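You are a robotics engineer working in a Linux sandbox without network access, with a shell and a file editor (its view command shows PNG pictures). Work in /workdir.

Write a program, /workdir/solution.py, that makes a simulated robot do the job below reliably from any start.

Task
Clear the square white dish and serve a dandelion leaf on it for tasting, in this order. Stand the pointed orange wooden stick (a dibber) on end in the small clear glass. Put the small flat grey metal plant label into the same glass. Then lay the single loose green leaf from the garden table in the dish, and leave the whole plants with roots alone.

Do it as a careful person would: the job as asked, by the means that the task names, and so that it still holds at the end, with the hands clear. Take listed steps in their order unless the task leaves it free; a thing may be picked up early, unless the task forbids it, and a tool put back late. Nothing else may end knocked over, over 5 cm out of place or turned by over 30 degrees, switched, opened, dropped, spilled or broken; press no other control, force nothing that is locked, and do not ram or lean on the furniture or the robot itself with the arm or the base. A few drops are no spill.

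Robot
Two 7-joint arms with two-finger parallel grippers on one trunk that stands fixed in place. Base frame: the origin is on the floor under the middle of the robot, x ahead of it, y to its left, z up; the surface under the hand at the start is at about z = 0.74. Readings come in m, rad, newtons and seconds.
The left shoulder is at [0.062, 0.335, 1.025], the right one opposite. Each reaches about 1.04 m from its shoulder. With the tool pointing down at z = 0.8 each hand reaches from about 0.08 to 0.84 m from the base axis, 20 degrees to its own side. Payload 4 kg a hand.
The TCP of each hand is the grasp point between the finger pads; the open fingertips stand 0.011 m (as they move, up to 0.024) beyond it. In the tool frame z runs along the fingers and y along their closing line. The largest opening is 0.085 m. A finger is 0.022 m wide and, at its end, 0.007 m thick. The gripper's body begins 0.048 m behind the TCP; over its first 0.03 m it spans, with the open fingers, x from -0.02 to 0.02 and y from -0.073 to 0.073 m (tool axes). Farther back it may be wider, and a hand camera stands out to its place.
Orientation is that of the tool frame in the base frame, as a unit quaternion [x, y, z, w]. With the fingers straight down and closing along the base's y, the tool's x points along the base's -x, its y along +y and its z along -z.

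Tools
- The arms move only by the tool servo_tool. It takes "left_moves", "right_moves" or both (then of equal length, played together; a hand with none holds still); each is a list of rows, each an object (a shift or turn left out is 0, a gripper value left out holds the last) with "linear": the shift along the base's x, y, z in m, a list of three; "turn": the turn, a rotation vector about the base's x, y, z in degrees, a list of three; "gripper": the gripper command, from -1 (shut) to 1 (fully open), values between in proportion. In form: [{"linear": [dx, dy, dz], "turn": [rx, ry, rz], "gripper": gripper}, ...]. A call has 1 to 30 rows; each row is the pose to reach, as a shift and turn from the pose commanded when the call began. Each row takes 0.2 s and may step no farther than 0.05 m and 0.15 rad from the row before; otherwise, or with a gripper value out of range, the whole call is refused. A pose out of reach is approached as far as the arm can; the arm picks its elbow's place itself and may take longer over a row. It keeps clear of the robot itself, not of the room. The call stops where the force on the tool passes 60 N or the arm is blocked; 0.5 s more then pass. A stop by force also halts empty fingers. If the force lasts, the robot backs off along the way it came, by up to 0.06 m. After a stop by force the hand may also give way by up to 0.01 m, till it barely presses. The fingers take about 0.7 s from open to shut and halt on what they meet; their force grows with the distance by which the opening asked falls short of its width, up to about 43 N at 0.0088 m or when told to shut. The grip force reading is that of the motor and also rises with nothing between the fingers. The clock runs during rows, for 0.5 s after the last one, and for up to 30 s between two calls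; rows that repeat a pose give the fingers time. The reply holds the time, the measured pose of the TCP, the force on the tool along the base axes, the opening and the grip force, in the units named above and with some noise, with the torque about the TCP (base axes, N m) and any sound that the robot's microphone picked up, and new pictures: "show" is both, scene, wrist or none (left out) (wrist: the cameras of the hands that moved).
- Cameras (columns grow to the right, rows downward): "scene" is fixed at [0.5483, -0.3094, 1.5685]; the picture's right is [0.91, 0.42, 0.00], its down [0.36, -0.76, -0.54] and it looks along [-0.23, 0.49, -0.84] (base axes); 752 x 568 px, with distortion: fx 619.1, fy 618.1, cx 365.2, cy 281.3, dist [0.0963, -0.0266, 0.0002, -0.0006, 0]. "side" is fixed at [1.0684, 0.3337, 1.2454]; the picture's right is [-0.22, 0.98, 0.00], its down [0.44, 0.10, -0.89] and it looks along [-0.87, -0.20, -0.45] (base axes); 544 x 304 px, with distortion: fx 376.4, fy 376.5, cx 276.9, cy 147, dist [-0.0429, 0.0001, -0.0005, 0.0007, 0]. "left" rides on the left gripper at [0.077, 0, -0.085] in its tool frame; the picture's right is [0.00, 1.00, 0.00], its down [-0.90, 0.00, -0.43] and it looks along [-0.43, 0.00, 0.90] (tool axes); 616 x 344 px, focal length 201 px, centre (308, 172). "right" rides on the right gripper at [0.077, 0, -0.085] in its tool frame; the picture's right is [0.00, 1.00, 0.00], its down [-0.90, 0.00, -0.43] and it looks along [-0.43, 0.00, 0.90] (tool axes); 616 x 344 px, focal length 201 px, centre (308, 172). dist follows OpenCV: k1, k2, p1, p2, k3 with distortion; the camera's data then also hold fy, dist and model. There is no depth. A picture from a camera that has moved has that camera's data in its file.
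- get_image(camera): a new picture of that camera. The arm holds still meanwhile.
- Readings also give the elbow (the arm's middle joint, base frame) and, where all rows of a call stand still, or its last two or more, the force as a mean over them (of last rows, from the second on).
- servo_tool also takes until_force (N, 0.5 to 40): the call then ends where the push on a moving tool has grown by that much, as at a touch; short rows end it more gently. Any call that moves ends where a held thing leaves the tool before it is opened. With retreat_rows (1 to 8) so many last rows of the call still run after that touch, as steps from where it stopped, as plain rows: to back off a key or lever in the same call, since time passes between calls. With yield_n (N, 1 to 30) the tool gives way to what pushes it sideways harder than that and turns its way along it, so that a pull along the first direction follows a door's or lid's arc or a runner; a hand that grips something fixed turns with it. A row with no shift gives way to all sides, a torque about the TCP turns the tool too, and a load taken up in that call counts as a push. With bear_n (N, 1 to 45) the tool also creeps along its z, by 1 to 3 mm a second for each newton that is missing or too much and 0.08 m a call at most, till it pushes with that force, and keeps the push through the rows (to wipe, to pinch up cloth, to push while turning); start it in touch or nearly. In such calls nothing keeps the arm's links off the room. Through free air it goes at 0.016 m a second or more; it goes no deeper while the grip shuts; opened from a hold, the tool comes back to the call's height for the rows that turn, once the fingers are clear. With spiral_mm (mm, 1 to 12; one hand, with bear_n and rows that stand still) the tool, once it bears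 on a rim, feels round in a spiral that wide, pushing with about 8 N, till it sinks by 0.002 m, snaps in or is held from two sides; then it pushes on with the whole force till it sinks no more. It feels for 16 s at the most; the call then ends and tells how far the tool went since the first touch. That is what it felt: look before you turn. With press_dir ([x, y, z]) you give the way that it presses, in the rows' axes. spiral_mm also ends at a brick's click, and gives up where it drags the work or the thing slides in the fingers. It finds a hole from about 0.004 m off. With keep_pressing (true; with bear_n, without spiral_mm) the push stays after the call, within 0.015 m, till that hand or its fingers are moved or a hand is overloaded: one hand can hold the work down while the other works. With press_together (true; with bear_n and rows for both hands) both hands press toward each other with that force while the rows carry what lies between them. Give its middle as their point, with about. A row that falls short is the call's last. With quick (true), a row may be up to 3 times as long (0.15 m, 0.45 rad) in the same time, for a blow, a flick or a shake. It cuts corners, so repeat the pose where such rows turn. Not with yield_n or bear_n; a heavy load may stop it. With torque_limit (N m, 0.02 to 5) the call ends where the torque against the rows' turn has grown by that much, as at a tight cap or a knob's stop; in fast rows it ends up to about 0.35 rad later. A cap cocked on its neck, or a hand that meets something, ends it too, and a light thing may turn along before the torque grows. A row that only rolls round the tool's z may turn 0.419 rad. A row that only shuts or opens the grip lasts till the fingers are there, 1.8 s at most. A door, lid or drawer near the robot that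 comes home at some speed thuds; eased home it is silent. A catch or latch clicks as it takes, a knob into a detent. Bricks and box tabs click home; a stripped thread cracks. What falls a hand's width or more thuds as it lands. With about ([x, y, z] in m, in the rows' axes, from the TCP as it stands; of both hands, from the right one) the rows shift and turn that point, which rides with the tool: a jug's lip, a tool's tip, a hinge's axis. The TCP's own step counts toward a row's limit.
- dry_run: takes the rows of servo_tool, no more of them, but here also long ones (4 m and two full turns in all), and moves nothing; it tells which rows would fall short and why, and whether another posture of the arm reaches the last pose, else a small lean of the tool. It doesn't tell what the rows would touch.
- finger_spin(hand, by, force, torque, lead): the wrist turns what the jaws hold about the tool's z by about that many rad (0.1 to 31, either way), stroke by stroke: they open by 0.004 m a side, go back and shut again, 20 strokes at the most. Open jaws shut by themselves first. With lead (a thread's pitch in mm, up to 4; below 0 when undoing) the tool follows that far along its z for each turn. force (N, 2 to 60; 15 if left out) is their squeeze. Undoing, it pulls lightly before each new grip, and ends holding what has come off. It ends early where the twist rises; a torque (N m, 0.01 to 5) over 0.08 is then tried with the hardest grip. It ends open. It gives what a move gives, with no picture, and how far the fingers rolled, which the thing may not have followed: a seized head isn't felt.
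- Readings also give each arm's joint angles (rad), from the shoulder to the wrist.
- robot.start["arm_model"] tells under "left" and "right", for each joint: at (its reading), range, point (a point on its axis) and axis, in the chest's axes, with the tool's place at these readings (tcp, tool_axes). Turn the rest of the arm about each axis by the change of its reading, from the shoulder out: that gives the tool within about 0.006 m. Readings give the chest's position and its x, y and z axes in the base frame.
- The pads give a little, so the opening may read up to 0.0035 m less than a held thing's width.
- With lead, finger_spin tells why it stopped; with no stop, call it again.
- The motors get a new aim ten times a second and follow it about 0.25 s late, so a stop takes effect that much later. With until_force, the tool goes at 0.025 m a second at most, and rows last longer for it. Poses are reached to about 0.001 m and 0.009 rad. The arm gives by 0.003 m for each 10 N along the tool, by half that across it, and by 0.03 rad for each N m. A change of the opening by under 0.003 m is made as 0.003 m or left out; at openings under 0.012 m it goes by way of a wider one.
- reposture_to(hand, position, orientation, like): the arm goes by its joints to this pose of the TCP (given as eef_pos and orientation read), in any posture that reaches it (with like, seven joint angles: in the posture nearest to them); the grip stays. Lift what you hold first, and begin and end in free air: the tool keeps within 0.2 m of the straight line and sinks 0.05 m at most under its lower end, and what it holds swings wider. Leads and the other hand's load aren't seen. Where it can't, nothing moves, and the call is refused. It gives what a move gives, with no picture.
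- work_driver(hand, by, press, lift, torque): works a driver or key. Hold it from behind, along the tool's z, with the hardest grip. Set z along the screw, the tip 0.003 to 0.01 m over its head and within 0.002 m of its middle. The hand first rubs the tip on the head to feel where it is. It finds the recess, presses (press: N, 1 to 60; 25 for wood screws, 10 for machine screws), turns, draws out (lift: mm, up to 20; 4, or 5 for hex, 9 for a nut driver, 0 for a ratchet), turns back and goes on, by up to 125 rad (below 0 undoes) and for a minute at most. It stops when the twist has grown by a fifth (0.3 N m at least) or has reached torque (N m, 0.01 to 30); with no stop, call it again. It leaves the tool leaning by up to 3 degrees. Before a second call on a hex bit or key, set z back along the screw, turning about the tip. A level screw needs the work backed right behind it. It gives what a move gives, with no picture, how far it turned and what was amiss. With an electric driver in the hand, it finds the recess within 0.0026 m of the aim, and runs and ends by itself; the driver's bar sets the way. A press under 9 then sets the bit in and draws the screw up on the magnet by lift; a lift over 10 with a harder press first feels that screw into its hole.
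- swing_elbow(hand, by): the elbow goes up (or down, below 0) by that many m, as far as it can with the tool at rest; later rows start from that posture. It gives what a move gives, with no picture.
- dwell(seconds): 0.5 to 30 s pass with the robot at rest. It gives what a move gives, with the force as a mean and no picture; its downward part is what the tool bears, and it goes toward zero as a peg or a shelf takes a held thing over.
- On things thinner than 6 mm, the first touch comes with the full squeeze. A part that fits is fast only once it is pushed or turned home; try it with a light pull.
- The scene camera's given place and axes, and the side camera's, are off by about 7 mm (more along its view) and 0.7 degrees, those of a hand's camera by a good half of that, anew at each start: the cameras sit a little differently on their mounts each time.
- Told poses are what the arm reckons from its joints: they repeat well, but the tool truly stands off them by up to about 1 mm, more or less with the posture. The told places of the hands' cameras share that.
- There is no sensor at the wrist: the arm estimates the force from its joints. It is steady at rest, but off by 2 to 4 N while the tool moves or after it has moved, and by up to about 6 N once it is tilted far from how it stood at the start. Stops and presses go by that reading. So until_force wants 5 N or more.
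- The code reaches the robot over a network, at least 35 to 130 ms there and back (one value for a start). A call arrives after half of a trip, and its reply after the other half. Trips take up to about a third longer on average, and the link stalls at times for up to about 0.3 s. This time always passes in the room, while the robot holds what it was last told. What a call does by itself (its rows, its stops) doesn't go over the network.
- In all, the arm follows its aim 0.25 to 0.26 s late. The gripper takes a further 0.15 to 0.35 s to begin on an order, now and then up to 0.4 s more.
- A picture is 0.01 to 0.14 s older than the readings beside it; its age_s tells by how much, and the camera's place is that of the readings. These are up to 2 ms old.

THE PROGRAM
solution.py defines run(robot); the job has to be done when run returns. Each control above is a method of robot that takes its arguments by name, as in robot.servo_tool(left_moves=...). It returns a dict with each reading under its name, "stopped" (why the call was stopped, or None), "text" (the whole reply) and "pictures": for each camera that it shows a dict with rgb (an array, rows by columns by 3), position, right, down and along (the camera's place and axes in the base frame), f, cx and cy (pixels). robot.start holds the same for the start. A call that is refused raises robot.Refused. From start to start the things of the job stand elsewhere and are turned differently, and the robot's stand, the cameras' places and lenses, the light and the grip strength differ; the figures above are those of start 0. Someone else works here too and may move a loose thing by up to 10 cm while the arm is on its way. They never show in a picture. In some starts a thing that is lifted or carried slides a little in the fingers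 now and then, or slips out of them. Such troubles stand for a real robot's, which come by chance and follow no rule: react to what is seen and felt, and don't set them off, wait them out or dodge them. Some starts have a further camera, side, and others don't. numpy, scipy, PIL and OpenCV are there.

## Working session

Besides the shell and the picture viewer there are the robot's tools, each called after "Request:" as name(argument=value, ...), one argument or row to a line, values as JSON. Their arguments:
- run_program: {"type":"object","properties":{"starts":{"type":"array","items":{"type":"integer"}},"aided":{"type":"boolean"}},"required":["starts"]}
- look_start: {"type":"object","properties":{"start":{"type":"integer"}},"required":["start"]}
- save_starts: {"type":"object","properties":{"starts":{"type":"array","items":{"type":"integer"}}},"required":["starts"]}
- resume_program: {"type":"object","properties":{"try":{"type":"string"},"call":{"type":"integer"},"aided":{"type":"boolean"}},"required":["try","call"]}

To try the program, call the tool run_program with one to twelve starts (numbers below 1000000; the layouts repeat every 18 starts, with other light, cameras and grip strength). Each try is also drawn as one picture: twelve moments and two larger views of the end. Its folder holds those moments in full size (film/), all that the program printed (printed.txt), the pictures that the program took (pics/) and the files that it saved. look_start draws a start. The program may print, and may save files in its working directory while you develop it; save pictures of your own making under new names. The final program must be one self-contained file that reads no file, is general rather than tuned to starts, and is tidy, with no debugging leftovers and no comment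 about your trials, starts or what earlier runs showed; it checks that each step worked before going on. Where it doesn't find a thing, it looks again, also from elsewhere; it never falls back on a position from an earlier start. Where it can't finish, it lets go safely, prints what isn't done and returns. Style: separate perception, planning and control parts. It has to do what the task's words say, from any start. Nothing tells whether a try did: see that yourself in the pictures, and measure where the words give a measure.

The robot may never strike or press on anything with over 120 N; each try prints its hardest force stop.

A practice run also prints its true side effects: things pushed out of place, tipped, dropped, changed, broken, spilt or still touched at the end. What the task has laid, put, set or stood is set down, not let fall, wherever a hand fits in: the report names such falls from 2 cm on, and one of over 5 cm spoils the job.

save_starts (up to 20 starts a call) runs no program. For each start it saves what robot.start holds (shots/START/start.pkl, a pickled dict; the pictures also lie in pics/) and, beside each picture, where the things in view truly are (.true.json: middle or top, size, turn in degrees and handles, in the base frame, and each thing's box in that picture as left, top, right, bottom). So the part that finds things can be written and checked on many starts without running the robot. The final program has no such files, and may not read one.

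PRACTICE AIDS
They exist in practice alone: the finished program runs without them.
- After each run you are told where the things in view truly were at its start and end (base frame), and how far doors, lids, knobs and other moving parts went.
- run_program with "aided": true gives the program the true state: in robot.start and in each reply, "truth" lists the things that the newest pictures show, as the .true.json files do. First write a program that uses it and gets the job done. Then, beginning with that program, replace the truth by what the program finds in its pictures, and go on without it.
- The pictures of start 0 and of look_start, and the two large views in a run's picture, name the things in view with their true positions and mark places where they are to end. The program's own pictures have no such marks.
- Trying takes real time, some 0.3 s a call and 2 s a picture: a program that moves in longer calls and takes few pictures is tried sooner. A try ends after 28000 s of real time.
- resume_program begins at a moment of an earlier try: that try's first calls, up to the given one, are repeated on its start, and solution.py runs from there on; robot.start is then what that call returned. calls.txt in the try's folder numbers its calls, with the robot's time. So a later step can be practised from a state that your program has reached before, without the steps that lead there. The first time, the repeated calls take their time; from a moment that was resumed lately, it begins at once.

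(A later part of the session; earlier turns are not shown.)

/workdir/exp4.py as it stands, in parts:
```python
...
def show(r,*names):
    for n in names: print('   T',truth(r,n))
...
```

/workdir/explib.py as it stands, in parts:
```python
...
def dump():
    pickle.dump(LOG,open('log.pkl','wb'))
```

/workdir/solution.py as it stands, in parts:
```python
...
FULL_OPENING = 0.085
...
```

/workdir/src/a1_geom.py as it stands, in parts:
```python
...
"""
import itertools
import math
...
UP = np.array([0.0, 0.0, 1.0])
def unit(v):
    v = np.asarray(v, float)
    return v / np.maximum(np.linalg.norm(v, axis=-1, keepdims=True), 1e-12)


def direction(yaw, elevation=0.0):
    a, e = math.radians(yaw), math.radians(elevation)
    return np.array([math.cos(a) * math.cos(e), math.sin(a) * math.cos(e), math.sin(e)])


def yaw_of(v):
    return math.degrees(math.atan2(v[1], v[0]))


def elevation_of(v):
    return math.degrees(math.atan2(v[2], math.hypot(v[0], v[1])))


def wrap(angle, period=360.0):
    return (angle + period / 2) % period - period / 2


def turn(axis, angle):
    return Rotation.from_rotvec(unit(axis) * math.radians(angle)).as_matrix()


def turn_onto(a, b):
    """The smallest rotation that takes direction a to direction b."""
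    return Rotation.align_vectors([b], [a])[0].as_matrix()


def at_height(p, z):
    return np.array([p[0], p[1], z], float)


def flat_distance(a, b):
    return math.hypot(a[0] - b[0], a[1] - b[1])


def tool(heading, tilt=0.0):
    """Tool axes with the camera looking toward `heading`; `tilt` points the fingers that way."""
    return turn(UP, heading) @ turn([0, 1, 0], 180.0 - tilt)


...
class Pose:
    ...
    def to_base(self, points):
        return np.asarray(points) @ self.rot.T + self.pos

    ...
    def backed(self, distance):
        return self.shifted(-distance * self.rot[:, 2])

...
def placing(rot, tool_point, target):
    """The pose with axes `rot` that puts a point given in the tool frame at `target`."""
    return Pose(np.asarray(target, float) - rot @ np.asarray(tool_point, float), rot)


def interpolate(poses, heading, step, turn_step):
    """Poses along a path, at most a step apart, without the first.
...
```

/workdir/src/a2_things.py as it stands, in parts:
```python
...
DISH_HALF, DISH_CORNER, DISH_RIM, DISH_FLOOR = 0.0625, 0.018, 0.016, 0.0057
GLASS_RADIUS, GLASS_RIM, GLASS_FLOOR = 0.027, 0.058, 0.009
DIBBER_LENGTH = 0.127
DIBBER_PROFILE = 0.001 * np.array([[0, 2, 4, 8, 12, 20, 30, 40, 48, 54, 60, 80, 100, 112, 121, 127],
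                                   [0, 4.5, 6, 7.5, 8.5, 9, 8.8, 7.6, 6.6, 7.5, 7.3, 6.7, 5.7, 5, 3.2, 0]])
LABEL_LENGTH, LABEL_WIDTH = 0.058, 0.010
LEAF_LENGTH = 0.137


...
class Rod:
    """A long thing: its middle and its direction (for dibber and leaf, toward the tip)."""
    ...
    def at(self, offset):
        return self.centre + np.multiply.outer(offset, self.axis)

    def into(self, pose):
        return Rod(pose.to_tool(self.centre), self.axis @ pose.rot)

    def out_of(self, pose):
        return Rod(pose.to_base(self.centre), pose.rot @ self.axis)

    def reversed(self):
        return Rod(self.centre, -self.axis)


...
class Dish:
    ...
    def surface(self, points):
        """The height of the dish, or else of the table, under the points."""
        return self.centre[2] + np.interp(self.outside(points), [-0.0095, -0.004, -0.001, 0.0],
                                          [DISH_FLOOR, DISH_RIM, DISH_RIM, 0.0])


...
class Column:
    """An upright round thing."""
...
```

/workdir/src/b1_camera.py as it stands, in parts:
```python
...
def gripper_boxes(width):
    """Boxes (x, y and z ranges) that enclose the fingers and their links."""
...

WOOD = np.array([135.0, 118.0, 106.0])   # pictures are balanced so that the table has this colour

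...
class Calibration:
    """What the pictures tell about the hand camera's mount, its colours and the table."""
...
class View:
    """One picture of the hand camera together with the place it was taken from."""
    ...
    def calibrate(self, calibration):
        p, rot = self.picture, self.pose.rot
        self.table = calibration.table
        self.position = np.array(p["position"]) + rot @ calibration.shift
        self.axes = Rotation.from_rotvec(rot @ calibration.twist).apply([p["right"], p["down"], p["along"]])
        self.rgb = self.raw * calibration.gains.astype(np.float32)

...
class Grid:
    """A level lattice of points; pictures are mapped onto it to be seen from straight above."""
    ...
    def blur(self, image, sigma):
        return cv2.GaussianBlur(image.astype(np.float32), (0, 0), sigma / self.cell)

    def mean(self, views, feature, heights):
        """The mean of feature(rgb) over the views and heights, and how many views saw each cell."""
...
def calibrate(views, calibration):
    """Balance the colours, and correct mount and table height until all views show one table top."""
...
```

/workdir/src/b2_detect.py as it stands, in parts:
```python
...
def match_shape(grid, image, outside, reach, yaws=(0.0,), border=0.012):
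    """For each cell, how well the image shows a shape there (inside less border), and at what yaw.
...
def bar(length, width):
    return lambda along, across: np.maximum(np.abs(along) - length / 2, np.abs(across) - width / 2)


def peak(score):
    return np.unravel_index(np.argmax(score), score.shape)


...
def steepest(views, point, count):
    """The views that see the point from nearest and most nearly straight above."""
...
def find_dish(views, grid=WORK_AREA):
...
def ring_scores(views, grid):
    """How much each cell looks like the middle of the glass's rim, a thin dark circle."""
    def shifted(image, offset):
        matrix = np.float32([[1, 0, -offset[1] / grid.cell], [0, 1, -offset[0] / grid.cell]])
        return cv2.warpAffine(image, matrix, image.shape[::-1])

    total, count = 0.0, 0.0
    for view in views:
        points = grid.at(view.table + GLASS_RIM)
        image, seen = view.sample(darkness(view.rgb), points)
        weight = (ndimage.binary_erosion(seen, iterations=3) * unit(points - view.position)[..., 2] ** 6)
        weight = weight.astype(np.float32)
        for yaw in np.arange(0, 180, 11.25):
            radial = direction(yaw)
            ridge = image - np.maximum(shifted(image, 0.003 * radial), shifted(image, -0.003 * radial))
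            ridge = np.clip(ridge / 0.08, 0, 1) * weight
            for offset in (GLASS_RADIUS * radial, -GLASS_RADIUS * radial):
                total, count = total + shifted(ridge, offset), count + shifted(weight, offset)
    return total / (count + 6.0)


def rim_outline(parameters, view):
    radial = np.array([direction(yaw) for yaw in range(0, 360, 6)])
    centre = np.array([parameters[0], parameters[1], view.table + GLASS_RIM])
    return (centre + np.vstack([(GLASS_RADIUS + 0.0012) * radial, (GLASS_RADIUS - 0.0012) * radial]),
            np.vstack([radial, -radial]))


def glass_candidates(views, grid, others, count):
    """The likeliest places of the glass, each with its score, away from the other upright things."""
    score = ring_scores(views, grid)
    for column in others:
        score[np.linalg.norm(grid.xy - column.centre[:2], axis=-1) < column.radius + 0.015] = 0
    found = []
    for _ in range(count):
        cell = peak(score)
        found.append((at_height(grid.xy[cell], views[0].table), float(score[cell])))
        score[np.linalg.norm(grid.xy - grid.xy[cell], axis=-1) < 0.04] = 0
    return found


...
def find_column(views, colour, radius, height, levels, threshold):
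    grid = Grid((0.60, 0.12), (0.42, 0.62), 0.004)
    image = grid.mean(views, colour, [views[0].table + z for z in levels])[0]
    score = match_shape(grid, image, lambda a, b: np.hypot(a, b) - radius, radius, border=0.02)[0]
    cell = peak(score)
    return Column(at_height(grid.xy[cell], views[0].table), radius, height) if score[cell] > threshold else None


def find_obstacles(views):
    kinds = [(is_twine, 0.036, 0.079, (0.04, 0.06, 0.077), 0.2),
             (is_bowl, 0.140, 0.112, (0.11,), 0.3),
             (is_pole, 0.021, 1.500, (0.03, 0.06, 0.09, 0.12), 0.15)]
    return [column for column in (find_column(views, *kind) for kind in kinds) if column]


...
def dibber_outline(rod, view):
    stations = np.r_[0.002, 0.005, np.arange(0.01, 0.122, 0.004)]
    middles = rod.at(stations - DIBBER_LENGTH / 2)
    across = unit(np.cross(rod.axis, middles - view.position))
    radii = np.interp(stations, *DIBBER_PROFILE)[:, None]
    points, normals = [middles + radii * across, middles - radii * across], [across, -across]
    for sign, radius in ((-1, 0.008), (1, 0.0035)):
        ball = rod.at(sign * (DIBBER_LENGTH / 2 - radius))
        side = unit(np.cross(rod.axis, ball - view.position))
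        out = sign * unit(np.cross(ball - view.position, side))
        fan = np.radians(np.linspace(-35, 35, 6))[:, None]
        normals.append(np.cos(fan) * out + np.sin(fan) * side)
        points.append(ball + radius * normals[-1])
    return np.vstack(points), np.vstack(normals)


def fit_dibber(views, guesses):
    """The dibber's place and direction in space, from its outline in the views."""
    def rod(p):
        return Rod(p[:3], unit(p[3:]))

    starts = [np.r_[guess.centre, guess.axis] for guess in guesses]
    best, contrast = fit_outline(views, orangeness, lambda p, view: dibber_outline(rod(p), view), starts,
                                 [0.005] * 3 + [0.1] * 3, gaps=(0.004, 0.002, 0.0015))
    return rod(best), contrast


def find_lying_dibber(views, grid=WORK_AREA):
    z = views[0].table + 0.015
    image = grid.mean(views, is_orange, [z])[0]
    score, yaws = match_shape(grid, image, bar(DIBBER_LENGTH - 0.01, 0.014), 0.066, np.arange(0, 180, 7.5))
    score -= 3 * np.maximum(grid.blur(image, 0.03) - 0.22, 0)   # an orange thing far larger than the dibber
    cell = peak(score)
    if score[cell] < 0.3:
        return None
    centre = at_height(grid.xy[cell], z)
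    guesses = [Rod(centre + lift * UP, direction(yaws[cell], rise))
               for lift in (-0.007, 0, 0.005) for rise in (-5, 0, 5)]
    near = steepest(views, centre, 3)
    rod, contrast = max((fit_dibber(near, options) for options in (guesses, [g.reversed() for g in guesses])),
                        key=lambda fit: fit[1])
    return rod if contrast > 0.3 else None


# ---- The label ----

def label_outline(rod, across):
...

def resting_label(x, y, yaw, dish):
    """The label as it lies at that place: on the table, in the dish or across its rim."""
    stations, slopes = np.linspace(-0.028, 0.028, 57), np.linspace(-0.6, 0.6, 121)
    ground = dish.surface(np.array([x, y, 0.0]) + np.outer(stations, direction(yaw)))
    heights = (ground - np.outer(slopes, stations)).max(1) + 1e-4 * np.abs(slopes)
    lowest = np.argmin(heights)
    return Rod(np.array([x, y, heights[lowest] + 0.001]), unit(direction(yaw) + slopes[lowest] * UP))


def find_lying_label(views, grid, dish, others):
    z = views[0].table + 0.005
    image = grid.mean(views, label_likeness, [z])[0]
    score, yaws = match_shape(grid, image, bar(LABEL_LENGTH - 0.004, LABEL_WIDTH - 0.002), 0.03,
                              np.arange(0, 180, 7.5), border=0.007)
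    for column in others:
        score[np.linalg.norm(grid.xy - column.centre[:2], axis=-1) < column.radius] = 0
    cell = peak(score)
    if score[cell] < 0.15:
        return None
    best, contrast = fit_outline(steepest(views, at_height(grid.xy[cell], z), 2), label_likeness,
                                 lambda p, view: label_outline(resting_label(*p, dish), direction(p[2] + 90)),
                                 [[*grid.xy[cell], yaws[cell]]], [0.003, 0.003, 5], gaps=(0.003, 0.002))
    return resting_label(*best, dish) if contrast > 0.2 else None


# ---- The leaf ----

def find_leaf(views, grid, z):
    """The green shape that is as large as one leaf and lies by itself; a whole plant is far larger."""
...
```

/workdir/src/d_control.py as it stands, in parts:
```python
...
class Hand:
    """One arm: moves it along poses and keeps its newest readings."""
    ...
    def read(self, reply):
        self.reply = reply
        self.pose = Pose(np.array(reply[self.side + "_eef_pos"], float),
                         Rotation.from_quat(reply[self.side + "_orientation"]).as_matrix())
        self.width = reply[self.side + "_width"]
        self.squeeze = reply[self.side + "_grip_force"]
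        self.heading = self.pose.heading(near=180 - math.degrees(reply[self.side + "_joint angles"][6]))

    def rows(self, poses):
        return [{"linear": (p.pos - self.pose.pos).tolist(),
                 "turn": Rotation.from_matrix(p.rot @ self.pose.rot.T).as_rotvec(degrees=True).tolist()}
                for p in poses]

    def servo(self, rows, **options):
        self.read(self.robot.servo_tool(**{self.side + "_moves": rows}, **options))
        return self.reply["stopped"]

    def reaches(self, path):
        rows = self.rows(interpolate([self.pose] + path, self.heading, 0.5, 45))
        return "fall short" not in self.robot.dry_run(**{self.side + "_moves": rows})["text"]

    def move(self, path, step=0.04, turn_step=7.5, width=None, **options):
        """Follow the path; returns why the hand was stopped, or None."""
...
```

```bash
cd /workdir && python - <<'E'
p='src/b2_detect.py';s=open(p).read()
a=s.index('def fit_dibber');b=s.index('# ---- The label')
s=s[:a]+'''def fit_dibber(views, place, starts, scale):
    """Fit the dibber, which place(*parameters) puts somewhere; returns it and the contrast."""
    best, contrast = fit_outline(views, orangeness, lambda p, view: dibber_outline(place(*p), view), starts,
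                                 scale, gaps=(0.004, 0.002, 0.0015))
    return place(*best), contrast


def resting(x, y, yaw, dish, length, thickness):
    """A long thing as it lies at that place: on the table, in the dish or across its rim."""
    stations, slopes = np.linspace(-0.48, 0.48, 65) * length, np.linspace(-0.6, 0.6, 241)
    ground = dish.surface(np.array([x, y, 0.0]) + np.outer(stations, direction(yaw))) + thickness(stations)
    heights = (ground - np.outer(slopes, stations)).max(1) + 1e-4 * np.abs(slopes)
    lowest = np.argmin(heights)
    return Rod(np.array([x, y, heights[lowest]]), unit(direction(yaw) + slopes[lowest] * UP))


def find_lying_dibber(views, grid, dish):
    def place(x, y, yaw):
        return resting(x, y, yaw, dish, DIBBER_LENGTH, dibber_radius)

    z = views[0].table + 0.015
    image = grid.mean(views, is_orange, [z])[0]
    score, yaws = match_shape(grid, image, bar(DIBBER_LENGTH - 0.01, 0.014), 0.066, np.arange(0, 180, 7.5))
    score -= 3 * np.maximum(grid.blur(image, 0.03) - 0.22, 0)   # an orange thing far larger than the dibber
    cell = peak(score)
    if score[cell] < 0.3:
        return None
    near = steepest(views, at_height(grid.xy[cell], z), 2)
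    fits = [fit_dibber(near, place, [[*grid.xy[cell], yaws[cell] + flip]], [0.004, 0.004, 4]) for flip in (0, 180)]
    rod, contrast = max(fits, key=lambda fit: fit[1])
    return rod if contrast > 0.3 else None


def find_standing_dibber(views, glass):
    def place(x, y, lean_x, lean_y):
        axis = unit([lean_x, lean_y, 1.0])
        return Rod(glass.centre + [x, y, GLASS_FLOOR + 0.008] + (DIBBER_LENGTH / 2 - 0.008) * axis, axis)

    feet = [np.zeros(2)] + [0.011 * direction(yaw)[:2] for yaw in range(0, 360, 45)]
    starts = [[*foot, *((0.019 * direction(yaw)[:2] - foot) / 0.041)] for foot in feet for yaw in range(0, 360, 15)]
    rod, contrast = fit_dibber(views, place, starts, [0.004, 0.004, 0.08, 0.08])
    return rod if contrast > 0.25 and flat_distance(rod.at(-0.055), glass.centre) < GLASS_RADIUS else None


def slid(held, pivot, along, across, angle):
    """A thing in the tool frame after it has slid and turned between the pads, about the pivot."""
    swing = turn([0, 1, 0], angle)
    axis = swing @ held.axis
    return Rod(pivot + swing @ (held.centre - pivot) + along * axis + across * np.cross(axis, [0, 1, 0]), axis)


SLIDES = list(itertools.product(np.arange(-0.024, 0.025, 0.004), np.arange(-40, 41, 8)))


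def find_held_dibber(view, held):
    """Where the dibber now is in the tool frame, given where it was."""
    pivot = held.at(-held.centre[0] / held.axis[0])
    rod, contrast = fit_dibber([view], lambda along, angle: slid(held, pivot, along, 0, angle).out_of(view.pose),
                               SLIDES, [0.004, 6])
    return rod.into(view.pose) if contrast > 0.25 else None


'''+s[b:]
a=s.index('def resting_label');b=s.index('def find_lying_label')
s=s[:a]+'''def resting_label(x, y, yaw, dish):
    return resting(x, y, yaw, dish, LABEL_LENGTH, lambda stations: 0.001)


'''+s[b:]
s=s.replace('''# ---- The leaf ----''','''def find_held_label(view, held):
    """Where the label now is in the tool frame, given where it was."""
    def outline(p, _):
        return label_outline(slid(held, pivot, p[0], 0, p[1]).out_of(view.pose), view.pose.rot[:, 1])

    pivot = held.at(LABEL_GRIP)
    best, contrast = fit_outline([view], label_likeness, outline, SLIDES, [0.003, 6], gaps=(0.002, 0.0012))
    return slid(held, pivot, best[0], 0, best[1]) if contrast > 0.15 else None


# ---- The leaf ----''')
s=s.replace("radii = np.interp(stations, *DIBBER_PROFILE)[:, None]","radii = dibber_radius(stations)[:, None]")
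s=s.replace("""    stations = np.r_[0.002, 0.005, np.arange(0.01, 0.122, 0.004)]
    middles = rod.at(stations - DIBBER_LENGTH / 2)""","""    stations = np.r_[0.002, 0.005, np.arange(0.01, 0.122, 0.004)] - DIBBER_LENGTH / 2
    middles = rod.at(stations)""")
s=s.replace("""    image = grid.mean(views, colour, [views[0].table + z for z in levels])[0]
""","""    image, seen = grid.mean(views, colour, [views[0].table + z for z in levels])
    image = image[tuple(ndimage.distance_transform_edt(seen < 0.5, return_distances=False, return_indices=True))]
""")
a=s.index('def rim_outline');b=s.index('def glass_candidates');s=s[:a]+s[b:]
open(p,'w').write(s)
p='src/a2_things.py';s=open(p).read()
s=s.replace("""LEAF_LENGTH = 0.137
""","""LABEL_GRIP = 0.021   # how far from its middle the label is held
LEAF_LENGTH = 0.137


def dibber_radius(offset):
    \"\"\"The dibber's radius at a distance from its middle toward its tip.\"\"\"
    return np.interp(offset + DIBBER_LENGTH / 2, *DIBBER_PROFILE)
""")
s=s.rstrip()+'''

    def distance(self, points, hollow=False):
        local = points - self.centre
        out = np.hypot(local[..., 0], local[..., 1]) - self.radius
        out, above = (np.abs(out) - 0.001 if hollow else out), local[..., 2] - self.height
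        return np.hypot(np.maximum(out, 0), np.maximum(above, 0)) + np.minimum(np.maximum(out, above), 0)

'''
open(p,'w').write(s)
E
cat > src/c_plan.py <<'E'

# ======================================================================================
# Planning
# ======================================================================================

HUB = np.array([0.42, 0.15, 0.0])   # the middle of the area that the hand works in
DIBBER_OPENING, LABEL_OPENING, LEAF_OPENING = 0.026, 0.015, 0.040


@functools.lru_cache(maxsize=None)
def hand_points(width, fingers_only=False):
    """Points on the hand's surface in the tool frame, densest on the fingers."""
    points = []
    for box in gripper_boxes(width) + WRIST_BOXES:
        finger = box[2][1] > 0
        if finger or not fingers_only:
            pitch = 0.005 if finger else 0.015
            axes = [np.linspace(low, high, math.ceil((high - low) / pitch) + 1) for low, high in box]
            lattice = np.stack(np.meshgrid(*axes, indexing="ij"), -1)
            skin = np.ones(lattice.shape[:3], bool)
            skin[1:-1, 1:-1, 1:-1] = False
            points.append(lattice[skin])
    return np.vstack(points)


def rod_points(rod, length):
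    return rod.at(np.linspace(-0.5, 0.5, 21) * length)


@dataclass
class World:
    """What is known of the table top."""
    table: float
    obstacles: list
    dish: Dish = None
    glass: Column = None
    standing: Rod = None   # the dibber, once it is in the glass

    def room(self, points):
        """The least distance of the points from the things that stand on the table."""
        gaps = [column.distance(points).min() for column in self.obstacles]
        if self.glass:
            gaps.append(self.glass.distance(points, hollow=True).min())
        if self.standing:
            along = np.clip((points - self.standing.centre) @ self.standing.axis, -0.058, 0.058)
            gaps.append((np.linalg.norm(points - self.standing.at(along), axis=-1) - dibber_radius(along)).min())
        return min(gaps, default=1.0)

    def headroom(self, points):
        """The least height of the points above dish and table."""
        return (points[..., 2] - (self.dish.surface(points) if self.dish else self.table)).min()

    def hand_room(self, poses, width):
        return min(self.room(pose.to_base(hand_points(width))) for pose in poses)


def awkwardness(pose):
    """A small cost for headings near the ends of the wrist's range."""
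    return max(abs(pose.heading() - 180) - 120, 0) / 60


def ranked(options):
    """The plans of (merit, plan) pairs, best first."""
    return [plan for _, plan in sorted(options, key=lambda option: -option[0])]


def routes(world, start, heading, goal, width, load=None):
    """Clear paths from one pose to another, up, across and down, the lowest first."""
    body = hand_points(round(width, 3))
    body = body if load is None else np.vstack([body, load])
    for detour in (False, True):
        for lift in (0.0, 0.02, 0.04, 0.06, 0.09, 0.12, 0.16):
            z = max(start.pos[2], goal.pos[2]) + lift
            path = [Pose(at_height(start.pos, z), start.rot), Pose(at_height(goal.pos, z), goal.rot)]
            if detour:
                path.insert(1, Pose(at_height(HUB, z), tool(180)))
            swept = np.vstack([pose.to_base(body) for pose in interpolate(path, heading, 0.02, 10)])
            if world.room(swept) > 0.018 and swept[:, 2].min() > world.table + 0.035:
                yield path + [goal]


def viewpoints(world, point, heading, distance, slant=5.0):
    """Poses from which the camera sees the point, from about `heading` and `slant` off the vertical."""
    for further, swing in itertools.product((0, 0.04, 0.09), (0, -30, 30, -60, 60, -100, 100, 180)):
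        for tilt in (slant - 15, slant + 3):
            lens = point - (distance + further) * direction(heading + swing, slant - 90)
            pose = placing(tool(heading + swing, tilt), LENS, lens)
            if awkwardness(pose) < 0.6 and world.hand_room([pose], FULL_OPENING) > 0.025:
                yield pose


def dibber_grasps(world, dibber):
    """Grasps just past the collar, with the camera on the handle's side, as deep as the ground allows."""
    options = []
    for offset, tilt, roll in itertools.product((0.014, 0.020, 0.008), (-15, -25, -5), (0, -12, 12, -24, 24)):
        rot = turn(dibber.axis, roll) @ tool(yaw_of(dibber.axis), tilt + 5 - elevation_of(dibber.axis))
        pose = placing(rot, [0, 0, FINGER_TIP - 0.008], dibber.at(offset))
        fingers = np.vstack([hand_points(DIBBER_OPENING, True), hand_points(0.015, True)])
        lacking = max(0.001 - world.headroom(pose.to_base(fingers)), 0.0)
        pose = pose.backed(lacking)
        room = world.hand_room([pose, pose.backed(0.03), pose.shifted(0.04 * UP)], DIBBER_OPENING)
        if lacking < 0.0055 and room > 0.002:
            cost = 0.4 * abs(offset - 0.014) + 1e-4 * abs(tilt + 15) + 5e-5 * abs(roll) + 1.5 * lacking
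            options.append((min(room, 0.012) - cost, pose))
    return ranked(options)


def dibber_stand(world, held, heading):
    """The pose that stands the held dibber on its handle in the glass, leaning away from the hand."""
    axis = direction(heading, 74)
    rot = turn_onto(tool(heading, 50) @ held.axis, axis) @ tool(heading, 50)
    ball = world.glass.centre + (GLASS_FLOOR + 0.008) * UP + 0.003 * direction(heading)
    return placing(rot, held.at(0.008 - DIBBER_LENGTH / 2), ball)


def dibber_stand_headings(world, held, present):
    """Headings for that, preferring room for the hand, a lean away from the dish and little turning."""
    options = []
    for heading in range(15, 360, 15):
        pose = dibber_stand(world, held, heading)
        room = world.hand_room([pose, pose.backed(0.05)], 0.03)
        beside = World(world.table, world.obstacles).hand_room([pose, pose.backed(0.05)], 0.03)
        headroom = world.headroom(pose.to_base(hand_points(0.03)))
        if room > 0.001 and beside > 0.008 and headroom > 0.015:
            tip = pose.to_base(held.at(DIBBER_LENGTH / 2))
            away = min(flat_distance(tip, world.dish.centre), 0.26)
            options.append((min(beside, 0.03) + 0.4 * away - 1e-4 * abs(heading - present)
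                            - 0.02 * awkwardness(pose), heading))
    return ranked(options)


def label_pinches(world, label):
    """Poses that set the fingers' low corners on the ground on both sides of one end of the flat label."""
    options = []
    for rod, tilt, offset in itertools.product((label, label.reversed()), (-15, -11, -20), (0.020, 0.014, 0.008)):
        corner = at_height(rod.at(offset), label.centre[2] - 0.001)
        pose = placing(tool(yaw_of(rod.axis), tilt), LOW_CORNER, corner)
        room = world.hand_room([pose, pose.shifted(0.03 * UP)], LABEL_OPENING)
        if room > 0.002 and world.headroom(pose.to_base(hand_points(LABEL_OPENING, True))) > -0.0005:
            for perch in label_perches(world, rod)[:1]:
                cost = (2e-4 * abs(tilt + 15) + 0.3 * abs(offset - 0.02) + 0.01 * awkwardness(pose)
                        + 1e-4 * abs(wrap(yaw_of(perch.axis) - yaw_of(rod.axis))))
                options.append((min(room, 0.01) - cost, (pose, rod, perch)))
    return ranked(options)


def label_perches(world, label):
    """Places across the dish's rim where the label's held end overhangs and can be gripped deeply."""
    options = []
    for side, aside in itertools.product(range(4), (-0.025, -0.012, 0.0, 0.012, 0.025)):
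        yaw = world.dish.yaw + 90 * side
        x, y, _ = world.dish.centre + 0.0465 * direction(yaw) + aside * direction(yaw + 90)
        perch = resting_label(x, y, yaw, world.dish)
        room = world.hand_room([label_grasp(perch, -30, 0)], 0.02)
        if room > 0.004:
            cost = 0.1 * flat_distance(perch.centre, label.centre) + 2e-4 * abs(wrap(yaw - yaw_of(label.axis)))
            options.append((min(room, 0.015) - cost - 0.01 * awkwardness(label_grasp(perch, -30, 0)), perch))
    return ranked(options)


def label_grasp(label, tilt, roll, reach=0.023):
    rot = turn(label.axis, roll) @ tool(yaw_of(label.axis), tilt)
    return placing(rot, LOW_CORNER, label.at(reach) - 0.007 * UP)


def label_grasps(world, label):
    """Deep grasps of the label's raised end."""
    options = []
    for tilt, roll, reach in itertools.product((-30, -22, -14, -38), (0, -10, 10), (0.023, 0.025, 0.027)):
        pose = label_grasp(label, tilt, roll, reach)
        room = world.hand_room([pose, pose.backed(0.025)], 0.02)
        headroom = world.headroom(pose.to_base(hand_points(0.02, True)))
        if room > 0.002 and headroom > -0.001:
            cost = 2e-4 * abs(tilt + 30) + 3e-4 * abs(roll) + 0.5 * (reach - 0.023)
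            options.append((min(room, 0.01) + 2 * min(headroom, 0.001) - cost, pose))
    return ranked(options)


def label_drops(world, held, present):
    """Poses that put the held label's free end as low into the glass as the fingers and the dibber allow."""
    options = []
    floor = world.glass.centre + GLASS_FLOOR * UP
    lean = yaw_of(world.standing.at(-0.01) - floor)
    edges = np.vstack([rod_points(held, LABEL_LENGTH) + [0, side, 0] for side in (-0.005, 0.005)])
    near = np.vstack([hand_points(LABEL_OPENING, True), edges])
    for swing, rise, back in itertools.product(range(-90, 91, 15), (68, 76, 84), (0.009, 0.013, 0.017)):
        heading = lean + swing
        rot = turn_onto(tool(heading, 25) @ held.axis, direction(heading, rise)) @ tool(heading, 25)
        foot = floor - back * direction(lean + swing / 2)
        for height in np.arange(0.003, 0.032, 0.003):
            pose = placing(rot, held.at(-LABEL_LENGTH / 2), foot + height * UP)
            way = np.vstack([pose.shifted(lift * label_way(pose, held)).to_base(near) for lift in (0, 0.02, 0.04)])
            tight = world.room(way)
            if tight > 0.002:
                room = world.hand_room([pose, pose.shifted(0.05 * label_way(pose, held))], LABEL_OPENING)
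                wide = World(world.table, world.obstacles).hand_room([pose], LABEL_OPENING)
                if room > 0.002 and wide > 0.008:
                    merit = (3 * min(tight, 0.005) + 0.3 * min(wide, 0.02) - 0.6 * height
                             - 2e-5 * abs(pose.heading() - present) - 0.005 * awkwardness(pose))
                    options.append((merit, pose))
                if tight > 0.005:
                    break
    return ranked(options)


def label_way(pose, held):
    """The direction along which the label goes into the glass, reversed: up and away from the dibber."""
    return unit(UP - 0.1 * direction(yaw_of(pose.rot @ held.axis)))


def leaf_grasps(world, leaf):
    options = []
    for flip, offset in itertools.product((0, 180), (-0.004, -0.015)):
        pose = placing(tool(yaw_of(leaf.axis) + flip), [0, 0, FINGER_TIP], leaf.at(offset) - 0.002 * UP)
        room = world.hand_room([pose, pose.shifted(0.04 * UP)], LEAF_OPENING)
        if room > 0.003:
            options.append((min(room, 0.015) - 0.2 * abs(offset) - 5e-5 * abs(pose.heading() - 180), pose))
    return ranked(options)


def leaf_lays(world, held, present):
    """Poses that bring the held leaf down along a diagonal of the dish."""
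    options = []
    for corner in range(4):
        yaw = world.dish.yaw + 45 + 90 * corner
        rot = turn(UP, yaw - yaw_of(tool(0) @ held.axis)) @ tool(0)
        pose = placing(rot, [*held.centre[:2], FINGER_TIP], world.dish.centre + (DISH_FLOOR + 0.004) * UP)
        room = world.hand_room([pose, pose.shifted(0.04 * UP)], LEAF_OPENING)
        if room > 0.002:
            options.append((min(room, 0.012) - 3e-5 * abs(pose.heading() - present) - 0.01 * awkwardness(pose), pose))
    return ranked(options)

E
sed -i 's/^import itertools$/import functools\nimport itertools/' src/a1_geom.py
cat >> src/d_control.py <<'E'

    def grip(self, width, rows=4):
        return self.servo([{"gripper": 2 * width / FULL_OPENING - 1}] * rows)

    def feel(self, pose, step=0.003):
        """Go slowly toward the pose; True if the hand touched something on the way."""
        return bool(self.move([pose], step=step, until_force=5))

    def picture(self):
        self.servo([{}], show="wrist")
        return self.reply["pictures"][self.side]

    def swing_aside(self, shoulder, goal):
        """Swing the arm about its shoulder, which leaves the wrist as it is."""
        sweep = yaw_of(goal - shoulder) - yaw_of(self.pose.pos - shoulder)
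        start = self.pose
        poses = [Pose(start.pos + t * (goal - start.pos), turn(UP, t * sweep) @ start.rot)
                 for t in np.linspace(0, 1, 21)[1:]]
        self.servo(self.rows(poses))

E
cat > src/e_job.py <<'E'

# ======================================================================================
# The job
# ======================================================================================

RIGHT_SHOULDER, RIGHT_REST = np.array([0.062, -0.335, 1.025]), np.array([0.27, -0.58, 1.08])
SURVEY = [(75, -10, (0.45, -0.17, 1.06)), (130, -15, (0.42, 0.00, 1.02)), (180, 15, (0.55, 0.12, 1.09)),
          (180, -8, (0.43, 0.25, 1.05)), (230, -20, (0.53, 0.42, 1.07)), (285, -10, (0.52, 0.28, 1.03))]
SWEEP = [(x, y) for x, ys in ((0.38, (-0.25, -0.05, 0.15, 0.35)), (0.56, (0.4, 0.2, 0.0, -0.2))) for y in ys]
ATTEMPTS = 5


class Setback(Exception):
    """A step did not work out; the job looks again and goes on from what it sees."""


class Job:
    def __init__(self, robot):
        self.robot = robot
        self.hand = Hand(robot, "left")
        self.calibration = Calibration(np.zeros(3), np.zeros(3), 0.74, np.ones(3))
        self.world = World(self.calibration.table, [])
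        self.views = []
        self.seen = {}   # where each loose thing was last seen

    # ---- Getting about ----

    def travel(self, goal, width=None, load=None, then=()):
        """Take a clear route to the pose, if the arm can also go on through `then`; tells whether it did."""
        hand = self.hand
        ways = routes(self.world, hand.pose, hand.heading, goal, max(width or 0, hand.width), load)
        for path in itertools.islice(ways, 0, 4, 3):
            if hand.reaches(path + list(then)):
                self.carry_out(path, width=width)
                return True
        return False

    def carry_out(self, path, **options):
        stopped = self.hand.move(path, **options)
        if stopped:
            raise Setback("the move was stopped: " + stopped)

    def first_feasible(self, plans, approach, what, **options):
        """Travel to the first plan whose approach(plan), a list of poses, is in reach."""
        for plan in itertools.islice(plans, 25):
            first, *rest = approach(plan)
            if self.travel(first, then=rest, **options):
                return plan
        raise Setback("there is no clear way to " + what)

    # ---- Looking ----

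    def view(self):
        picture = self.hand.picture()
        return View(picture, self.hand.pose, self.hand.width, self.calibration)

    def look_at(self, point, heading=None, distance=0.21, slant=5.0):
        heading = self.hand.heading if heading is None else heading
        self.first_feasible(viewpoints(self.world, point, heading, distance, slant), lambda pose: [pose],
                            "a viewpoint", width=FULL_OPENING)
        return self.view()

    def search(self, name, find, places, heading=None):
        """Look for a thing at the likely places, then all over the table; find(view, grid) tells it."""
        for index, place in enumerate(list(places) + SWEEP):
            point = at_height(place, self.world.table)
            try:
                view = self.look_at(point, heading, 0.22 if index < len(places) else 0.27)
            except Setback:
                continue
            found = find(view, Grid(point[:2], 0.2, 0.0015))
            if found and flat_distance(found.centre, point) > 0.05:
                view = self.look_at(found.centre, heading)
                found = find(view, Grid(found.centre[:2], 0.12, 0.0015))
            if found:
                self.seen[name] = found
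                return found
        raise Setback(f"the {name} is nowhere to be seen")

    def glass_in(self, view, grid, threshold=0.55):
        (centre, score), = glass_candidates([view], grid, self.world.obstacles, 1)
        return Column(centre, GLASS_RADIUS, GLASS_RIM) if score > threshold else None

    def survey(self):
        """Look over the table, calibrate the camera on it, and find the things."""
        hand, world = self.hand, self.world
        views = [View(self.robot.start["pictures"]["left"], hand.pose, hand.width, self.calibration)]
        for heading, tilt, lens in SURVEY if hand.heading < 180 else SURVEY[::-1]:
            if self.travel(placing(tool(heading, tilt), LENS, lens), width=FULL_OPENING):
                views.append(self.view())
        self.calibration = calibrate(views, self.calibration)
        self.views = views
        world.table = self.calibration.table
        world.obstacles = find_obstacles(views)
        world.dish = find_dish(views) or self.search("dish", lambda view, grid: find_dish([view], grid), [])
        self.seen["dibber"] = find_lying_dibber(views, WORK_AREA, world.dish)
        self.seen["leaf"] = find_leaf(views, WORK_AREA, world.table + 0.002)
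        places = glass_candidates(views, Grid((0.5, 0.15), (0.3, 0.45), 0.0015), world.obstacles, 3)
        world.glass = self.search("glass", self.glass_in, [centre for centre, _ in places], 180)

    def places_of(self, name):
        return [thing.centre for thing in (self.seen.get(name), self.world.dish) if thing]

    def refresh(self, view):
        """Bring dish and glass up to date from a view that may show them."""
        world = self.world
        world.dish = find_dish([view], Grid(world.dish.centre[:2], 0.2, 0.002)) or world.dish

    # ---- The dibber ----

    def pick_dibber(self):
        hand, world = self.hand, self.world

        def find(view, grid):
            self.refresh(view)
            return find_lying_dibber([view], grid, world.dish)

        last = self.seen.get("dibber")
        dibber = self.search("dibber", find, self.places_of("dibber"), last and yaw_of(last.axis))
        grasp = self.first_feasible(dibber_grasps(world, dibber), lambda pose: [pose.backed(0.05), pose],
                                    "the dibber", width=DIBBER_OPENING)
        now = self.seen["dibber"] = find(self.view(), Grid(dibber.centre[:2], 0.18, 0.002))
        if not now or np.linalg.norm(now.at(0.06) - dibber.at(0.06)) > 0.006:
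            raise Setback("the dibber has moved")
        grasp = grasp.shifted(now.at(0.014) - dibber.at(0.014))
        self.carry_out([grasp.backed(0.015)], step=0.02)
        hand.feel(grasp)
        hand.grip(0.0)
        if not 0.008 < hand.width < 0.021:
            raise Setback("the fingers missed the dibber")
        held = now.into(hand.pose)
        held = Rod(held.centre * [1, 0, 1], unit(held.axis * [1, 0, 1]))
        self.carry_out([hand.pose.shifted(0.05 * UP)], step=0.015)
        return self.held_dibber(held)[0]

    def held_dibber(self, held):
        view = self.view()
        held = self.hand.width > 0.005 and find_held_dibber(view, held)
        if not held:
            raise Setback("the dibber has left the fingers")
        return held, view

    def stand_dibber(self):
        hand, world = self.hand, self.world
        held = self.pick_dibber()

        def approach(heading):
            pose = dibber_stand(world, held, heading)
            return [pose.shifted(0.072 * UP), pose, pose.backed(0.05)]

        heading = self.first_feasible(dibber_stand_headings(world, held, hand.heading), approach, "the glass",
                                      load=rod_points(held, DIBBER_LENGTH))
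        for lift in (0.062, 0.025, 0.008):
            held, view = self.held_dibber(held)
            world.glass = self.glass_in(view, Grid(world.glass.centre[:2], 0.14, 0.001), 0.3) or world.glass
            self.carry_out([dibber_stand(world, held, heading).shifted(lift * UP)], step=0.012)
        hand.feel(dibber_stand(world, held, heading).shifted(-0.005 * UP), step=0.0015)
        self.view()
        hand.grip(0.03)
        self.carry_out([hand.pose.backed(0.05)], step=0.015)
        views = [self.view(), self.look_at(world.glass.centre + 0.05 * UP, heading + 60, 0.25, 25)]
        world.standing = find_standing_dibber(views, world.glass)
        if not world.standing:
            raise Setback("the dibber does not stand in the glass")

    # ---- The label ----

    def find_label(self, view, grid):
        self.refresh(view)
        return find_lying_label([view], grid, self.world.dish, self.world.obstacles + [self.world.glass])

    def label_again(self, label):
        now = self.seen["label"] = self.find_label(self.view(), Grid(label.centre[:2], 0.14, 0.0015))
        if now and now.axis @ label.axis < 0:
            now = now.reversed()
        if not now or np.linalg.norm(now.at(0.025) - label.at(0.025)) > 0.005:
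            raise Setback("the label has moved")
        return now

    def perch_label(self, label):
        """Pinch the flat label by its edges and lay it across the dish's rim."""
        hand, world = self.hand, self.world
        pinch, label, perch = self.first_feasible(
            label_pinches(world, label), lambda plan: [plan[0].shifted(0.04 * UP), plan[0]], "the label",
            width=LABEL_OPENING)
        now = self.label_again(label)
        swing = turn(UP, yaw_of(now.axis) - yaw_of(label.axis))
        pinch = Pose(now.centre + swing @ (pinch.pos - label.centre), swing @ pinch.rot)
        self.carry_out([pinch.shifted(0.004 * UP)], step=0.015)
        for _ in range(4):
            hand.feel(pinch.shifted(-0.004 * UP), step=0.001)
            hand.servo([{"linear": [0, 0, -0.001]}] * 2)
            hand.grip(0.0084)
            if 8 < hand.squeeze < 26:
                break
            hand.grip(LABEL_OPENING)
            self.carry_out([pinch.shifted(0.004 * UP)])
        else:
            raise Setback("the fingers do not catch the label's edges")
        swing = turn(UP, yaw_of(perch.axis) - yaw_of(now.axis))
        over = Pose(at_height(perch.centre + swing @ (hand.pose.pos - now.centre),
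                              hand.pose.pos[2] + world.table + DISH_RIM + 0.005 - now.centre[2]),
                    swing @ hand.pose.rot)
        self.carry_out([hand.pose.shifted(0.004 * UP), Pose(at_height(hand.pose.pos, over.pos[2]), hand.pose.rot), over],
                       step=0.012)
        hand.grip(0.02, rows=3)
        self.carry_out([hand.pose.shifted(0.04 * UP)], step=0.015)
        self.seen["label"] = self.find_label(self.view(), Grid(perch.centre[:2], 0.14, 0.0015))
        return self.seen["label"]

    def pick_label(self):
        hand, world = self.hand, self.world
        label = self.search("label", self.find_label, self.places_of("label"), 170)
        for _ in range(4):
            if not label or abs(elevation_of(label.axis)) > 8:
                break
            label = self.perch_label(label)
        if not label or abs(elevation_of(label.axis)) <= 8:
            raise Setback("the label does not lie across the rim")
        label = label if label.axis[2] > 0 else label.reversed()
        grasp = self.first_feasible(label_grasps(world, label), lambda pose: [pose.backed(0.04), pose],
                                    "the label's raised end", width=0.02)
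        now = self.label_again(label)
        grasp = grasp.shifted(now.at(LABEL_GRIP) - label.at(LABEL_GRIP))
        self.carry_out([grasp.backed(0.015)], step=0.015)
        hand.feel(grasp)
        hand.grip(0.0075)
        held = now.into(hand.pose)
        held = Rod(held.centre * [1, 0, 1], unit(held.axis * [1, 0, 1]))
        self.carry_out([hand.pose.shifted(0.04 * UP)], step=0.012)
        return self.held_label(held)[0]

    def held_label(self, held):
        view = self.view()
        if self.hand.width < 0.0088:
            raise Setback("the label has left the fingers")
        return find_held_label(view, held) or held, view

    def put_label(self):
        hand, world = self.hand, self.world
        held = self.pick_label()
        drop = self.first_feasible(label_drops(world, held, hand.heading),
                                   lambda pose: [pose.shifted(0.06 * label_way(pose, held)), pose], "the glass",
                                   load=rod_points(held, LABEL_LENGTH))
        self.held_label(held)
        self.carry_out([drop.shifted(0.02 * label_way(drop, held))], step=0.012)
        self.held_label(held)
        hand.feel(drop, step=0.002)
        self.view()
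        hand.grip(LABEL_OPENING)
        self.carry_out([hand.pose.shifted(0.06 * label_way(drop, held))], step=0.012)
        self.view()
        self.look_at(world.glass.centre + 0.03 * UP, None, 0.23, 10)

    # ---- The leaf ----

    def lay_leaf(self):
        hand, world = self.hand, self.world

        def find(view, grid):
            return find_leaf([view], grid, world.table + 0.002)

        leaf = self.search("leaf", find, self.places_of("leaf"), 150)
        grasp = self.first_feasible(leaf_grasps(world, leaf), lambda pose: [pose.shifted(0.05 * UP), pose],
                                    "the leaf", width=LEAF_OPENING)
        self.view()
        self.carry_out([grasp.shifted(0.005 * UP)], step=0.015)
        hand.feel(grasp.shifted(-0.005 * UP), step=0.001)
        hand.servo([{"linear": [0, 0, -0.001]}] * 2)
        hand.grip(0.0)
        held = leaf.into(hand.pose)
        self.carry_out([hand.pose.shifted(0.05 * UP)], step=0.012)
        self.view()
        lay = self.first_feasible(leaf_lays(world, held, hand.heading), lambda pose: [pose.shifted(0.04 * UP), pose],
                                  "the dish", load=rod_points(held, LEAF_LENGTH))
        self.view()
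        self.carry_out([lay], step=0.01)
        self.view()
        hand.grip(LEAF_OPENING)
        self.carry_out([hand.pose.shifted(0.06 * UP)], step=0.012)
        self.look_at(world.dish.centre)

    # ---- The whole ----

    def recover(self):
        self.hand.grip(max(self.hand.width + 0.008, 0.02))
        self.hand.move([self.hand.pose.shifted(0.05 * UP)], step=0.015)

    def run(self):
        Hand(self.robot, "right").swing_aside(RIGHT_SHOULDER, RIGHT_REST)
        self.survey()
        for step in (self.stand_dibber, self.put_label, self.lay_leaf):
            for _ in range(2):
                try:
                    step()
                    break
                except Setback as setback:
                    print(setback)
                    self.recover()
            else:
                return


def run(robot):
    Job(robot).run()
E
cat > src/z_dev.py <<'E'


# ---------------- development harness ----------------
import pickle, builtins, time as _time, traceback
_LOG=[];_T={};_OUT=[];_NOW=[0.0,0]
def say(*a):
    _OUT.append('[%5.1f c%d] '%tuple(_NOW)+' '.join(map(str,a)))
def print(*a):
    say('!!',*a);builtins.print('[%.0f]'%_NOW[0],*[str(x)[:110] for x in a])
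def _f(v,k=1000,n=1): return '('+','.join(('%.'+str(n)+'f')%(x*k) for x in v)+')'
class _Spy:
    def __init__(s,robot): s._r=robot;s.start=robot.start;s._note('start',{},robot.start)
    def _note(s,name,k,r):
        _LOG.append((name,k,r))
        if name!='start':_NOW[1]+=1
        _NOW[0]=r.get('time',_NOW[0])
        if r.get('pictures'):
            _T.clear()
            for t in r.get('truth') or []:
                if 'top' not in t:_T[t['name']]=t
        if name=='servo_tool' and 'left_moves' in k and ('until_force' in k or r['stopped'] or 'linear' not in k['left_moves'][0] and 'show' not in k):
            say('   servo',_f(r['left_eef_pos']),'w',r['left_width'],'gf',r['left_grip_force'],'F',r['left_contact_force'],(r['stopped'] or '')[:70])
        if name=='dry_run' and 'short' in r['text']: say('   dry',r['text'][:100])
    def __getattr__(s,name):
        if name=='Refused':return s._r.Refused
        def call(**k):
            r=getattr(s._r,name)(**k);s._note(name,k,r);return r
        return call
def _rod(r): return r and _f(r.centre)+' yaw %.1f el %.1f'%(yaw_of(r.axis),elevation_of(r.axis))
def _tr(n):
    t=_T.get(n)
    return '| T '+_f(t['centre'],n=0)+' %s %s %s'%(t.get('yaw',''),t.get('tilt',''),t.get('top_z','')) if t else ''
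def _watch(name,show):
    f=globals()[name]
    def g(*a,**k):
        t=_time.process_time();r=f(*a,**k);say(name,'%.1fs'%(_time.process_time()-t),show(r,*a));return r
    globals()[name]=g
_fo=fit_outline;_C=[0]
def fit_outline(*a,**k):
    r=_fo(*a,**k);_C[0]=round(float(r[1]),2);return r
DN,LN,FN,GN,SN='wooden dibber','zinc plant label','dandelion leaf','small glass','square dish'
_watch('find_lying_dibber',lambda r,*a:f'{_rod(r)} c{_C[0]} {_tr(DN)}')
_watch('find_standing_dibber',lambda r,*a:f'{_rod(r)} c{_C[0]} {_tr(DN)}')
_watch('find_held_dibber',lambda r,v,h:f'{_rod(r and r.out_of(v.pose))} c{_C[0]} moved {r and _f(r.at(-0.06)-h.at(-0.06))} {_tr(DN)}')
_watch('find_held_label',lambda r,v,h:f'{_rod(r and r.out_of(v.pose))} c{_C[0]} was {_rod(h.out_of(v.pose))} {_tr(LN)}')
_watch('find_lying_label',lambda r,*a:f'{_rod(r)} c{_C[0]} {_tr(LN)}')
_watch('find_leaf',lambda r,*a:f'{_rod(r)} {_tr(FN)}')
_watch('find_dish',lambda r,*a:f'{r and _f(r.centre)} {r and round(r.yaw%90,1)} c{_C[0]} {_tr(SN)}')
_watch('find_obstacles',lambda r,*a:[_f(c.centre[:2],n=0) for c in r])
_watch('glass_candidates',lambda r,*a:f'{[(_f(c[:2]),round(s,2)) for c,s in r]} {_tr(GN)}')
_watch('calibrate',lambda r,*a:f'{_f(r.shift)} {_f(r.twist,57.3,2)} {r.table:.4f}')
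for _n in ('dibber_grasps','dibber_stand_headings','label_pinches','label_grasps','label_drops','leaf_grasps','leaf_lays'):
    _watch(_n,lambda r,*a:len(r))
def _pose(p): return _f(p.pos)+' h%.0f z%s'%(p.heading(),_f(p.rot[:,2],1,2))
_ff=Job.first_feasible
def _ff2(s,plans,approach,what,**k):
    r=_ff(s,plans,approach,what,**k);a=approach(r);p=a[min(1,len(a)-1)]
    say('chose',what,_pose(p),'room %.1f'%(1000*s.world.hand_room([p],round(k.get('width') or s.hand.width,3))));return r
Job.first_feasible=_ff2
_run=run
def run(robot):
    try: _run(_Spy(robot))
    except Exception:
        say(traceback.format_exc());raise
    finally:
        open('out.txt','w').write('\n'.join(_OUT)+'\n');pickle.dump(_LOG,open('log.pkl','wb'))
E
cat > mk.sh <<'E'
cd /workdir; cat src/[a-e]*.py > main.py; cat main.py src/z_dev.py > solution.py; python -c "import solution"
E
sh mk.sh; wc main.py
```

```text
 1270  6298 57193 main.py
```

Request:
run_program(
  starts=[30],
  aided=true,
)

```text
start 30: the program crashed; ended at 82 s after 55 calls; force stops 0; side effects: none; picture: runs/016_start30/film.png
truly, at the start (base frame, m): wooden dibber middle [0.48, 0.113, 0.76], turned 161.0 degrees; small glass top [0.47, 0.297, 0.749], turned 34.0 degrees; zinc plant label middle [0.514, 0.121, 0.747], turned -22.0 degrees; dandelion leaf middle [0.47, -0.171, 0.741], its own corners [[0.418, -0.118, 0.741], [0.481, -0.215, 0.743], [0.514, -0.204, 0.743], [0.423, -0.114, 0.741]], 100% lying open; dish top [0.527, 0.141, 0.746], turned 71.0 degrees; small glass middle [0.47, 0.297, 0.769], turned 34.0 degrees; twine spool middle [0.506, 0.036, 0.778], turned 90.0 degrees; twine end middle [0.552, 0.032, 0.752]; square dish middle [0.527, 0.141, 0.749], turned 71.0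 degrees; short twine middle [0.591, -0.023, 0.741]; twine coil middle [0.592, 0.064, 0.742]; wooden salad bowl middle [0.715, 0.46, 0.795], turned 90.0 degrees; cigarette stub middle [0.661, 0.046, 0.76], turned 98.0 degrees; cigarette stub middle [0.668, 0.036, 0.753], turned 170.0 degrees; cigarette stub middle [0.675, 0.048, 0.76], turned 78.0 degrees; cigarette stub middle [0.674, 0.047, 0.753], turned -174.0 degrees
truly, at the end (base frame, m): wooden dibber middle [0.48, 0.113, 0.76], turned 161.0 degrees; small glass top [0.47, 0.297, 0.749], turned 34.0 degrees; zinc plant label middle [0.514, 0.121, 0.747], turned -22.0 degrees; dandelion leaf middle [0.47, -0.171, 0.741], its own corners [[0.418, -0.118, 0.741], [0.481, -0.215, 0.743], [0.514, -0.204, 0.743], [0.423, -0.114, 0.741]], 100% lying open; dish top [0.527, 0.141, 0.746], turned 71.0 degrees; chopping board middle [0.714, -0.21, 0.744], turned -48.0 degrees; short twine middle [0.591, -0.023, 0.741]; twine spool middle [0.506, 0.036, 0.778], turned 90.0 degrees; twine end middle [0.552, 0.032, 0.752]; cigarette stub middle [0.668, 0.036, 0.753], turned 170.0 degrees; cigarette stub middle [0.661, 0.046, 0.76], turned 98.0 degrees; twine coil middle [0.592, 0.064, 0.742]; cigarette stub middle [0.675, 0.048, 0.76], turned 78.0 degrees; cigarette stub middle [0.674, 0.047, 0.753], turned -174.0 degrees; ashtray middle [0.67, 0.052, 0.753], turned 90.0 degrees; cigarette stub middle [0.667, 0.058, 0.753], turned 174.0 degrees
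Traceback (most recent call last):
  File "solution.py", line 1332, in run
    try: _run(_Spy(robot))
         ~~~~^^^^^^^^^^^^^
  File "solution.py", line 1270, in run
    Job(robot).run()
    ~~~~~~~~~~~~~~^^
  File "solution.py", line 1256, in run
    self.survey()
    ~~~~~~~~~~~^^
  File "solution.py", line 1064, in survey
    world.glass = self.search("glass", self.glass_in, [centre for centre, _ in places], 180)
                  ~~~~~~~~~~~^^^^^^^^^^^^^^^^^^^^^^^^^^^^^^^^^^^^^^^^^^^^^^^^^^^^^^^^^^^^^^^
  File "solution.py", line 1043, in search
    raise Setback(f"the {name} is nowhere to be seen")
<run_path>.Setback: the glass is nowhere to be seen
```

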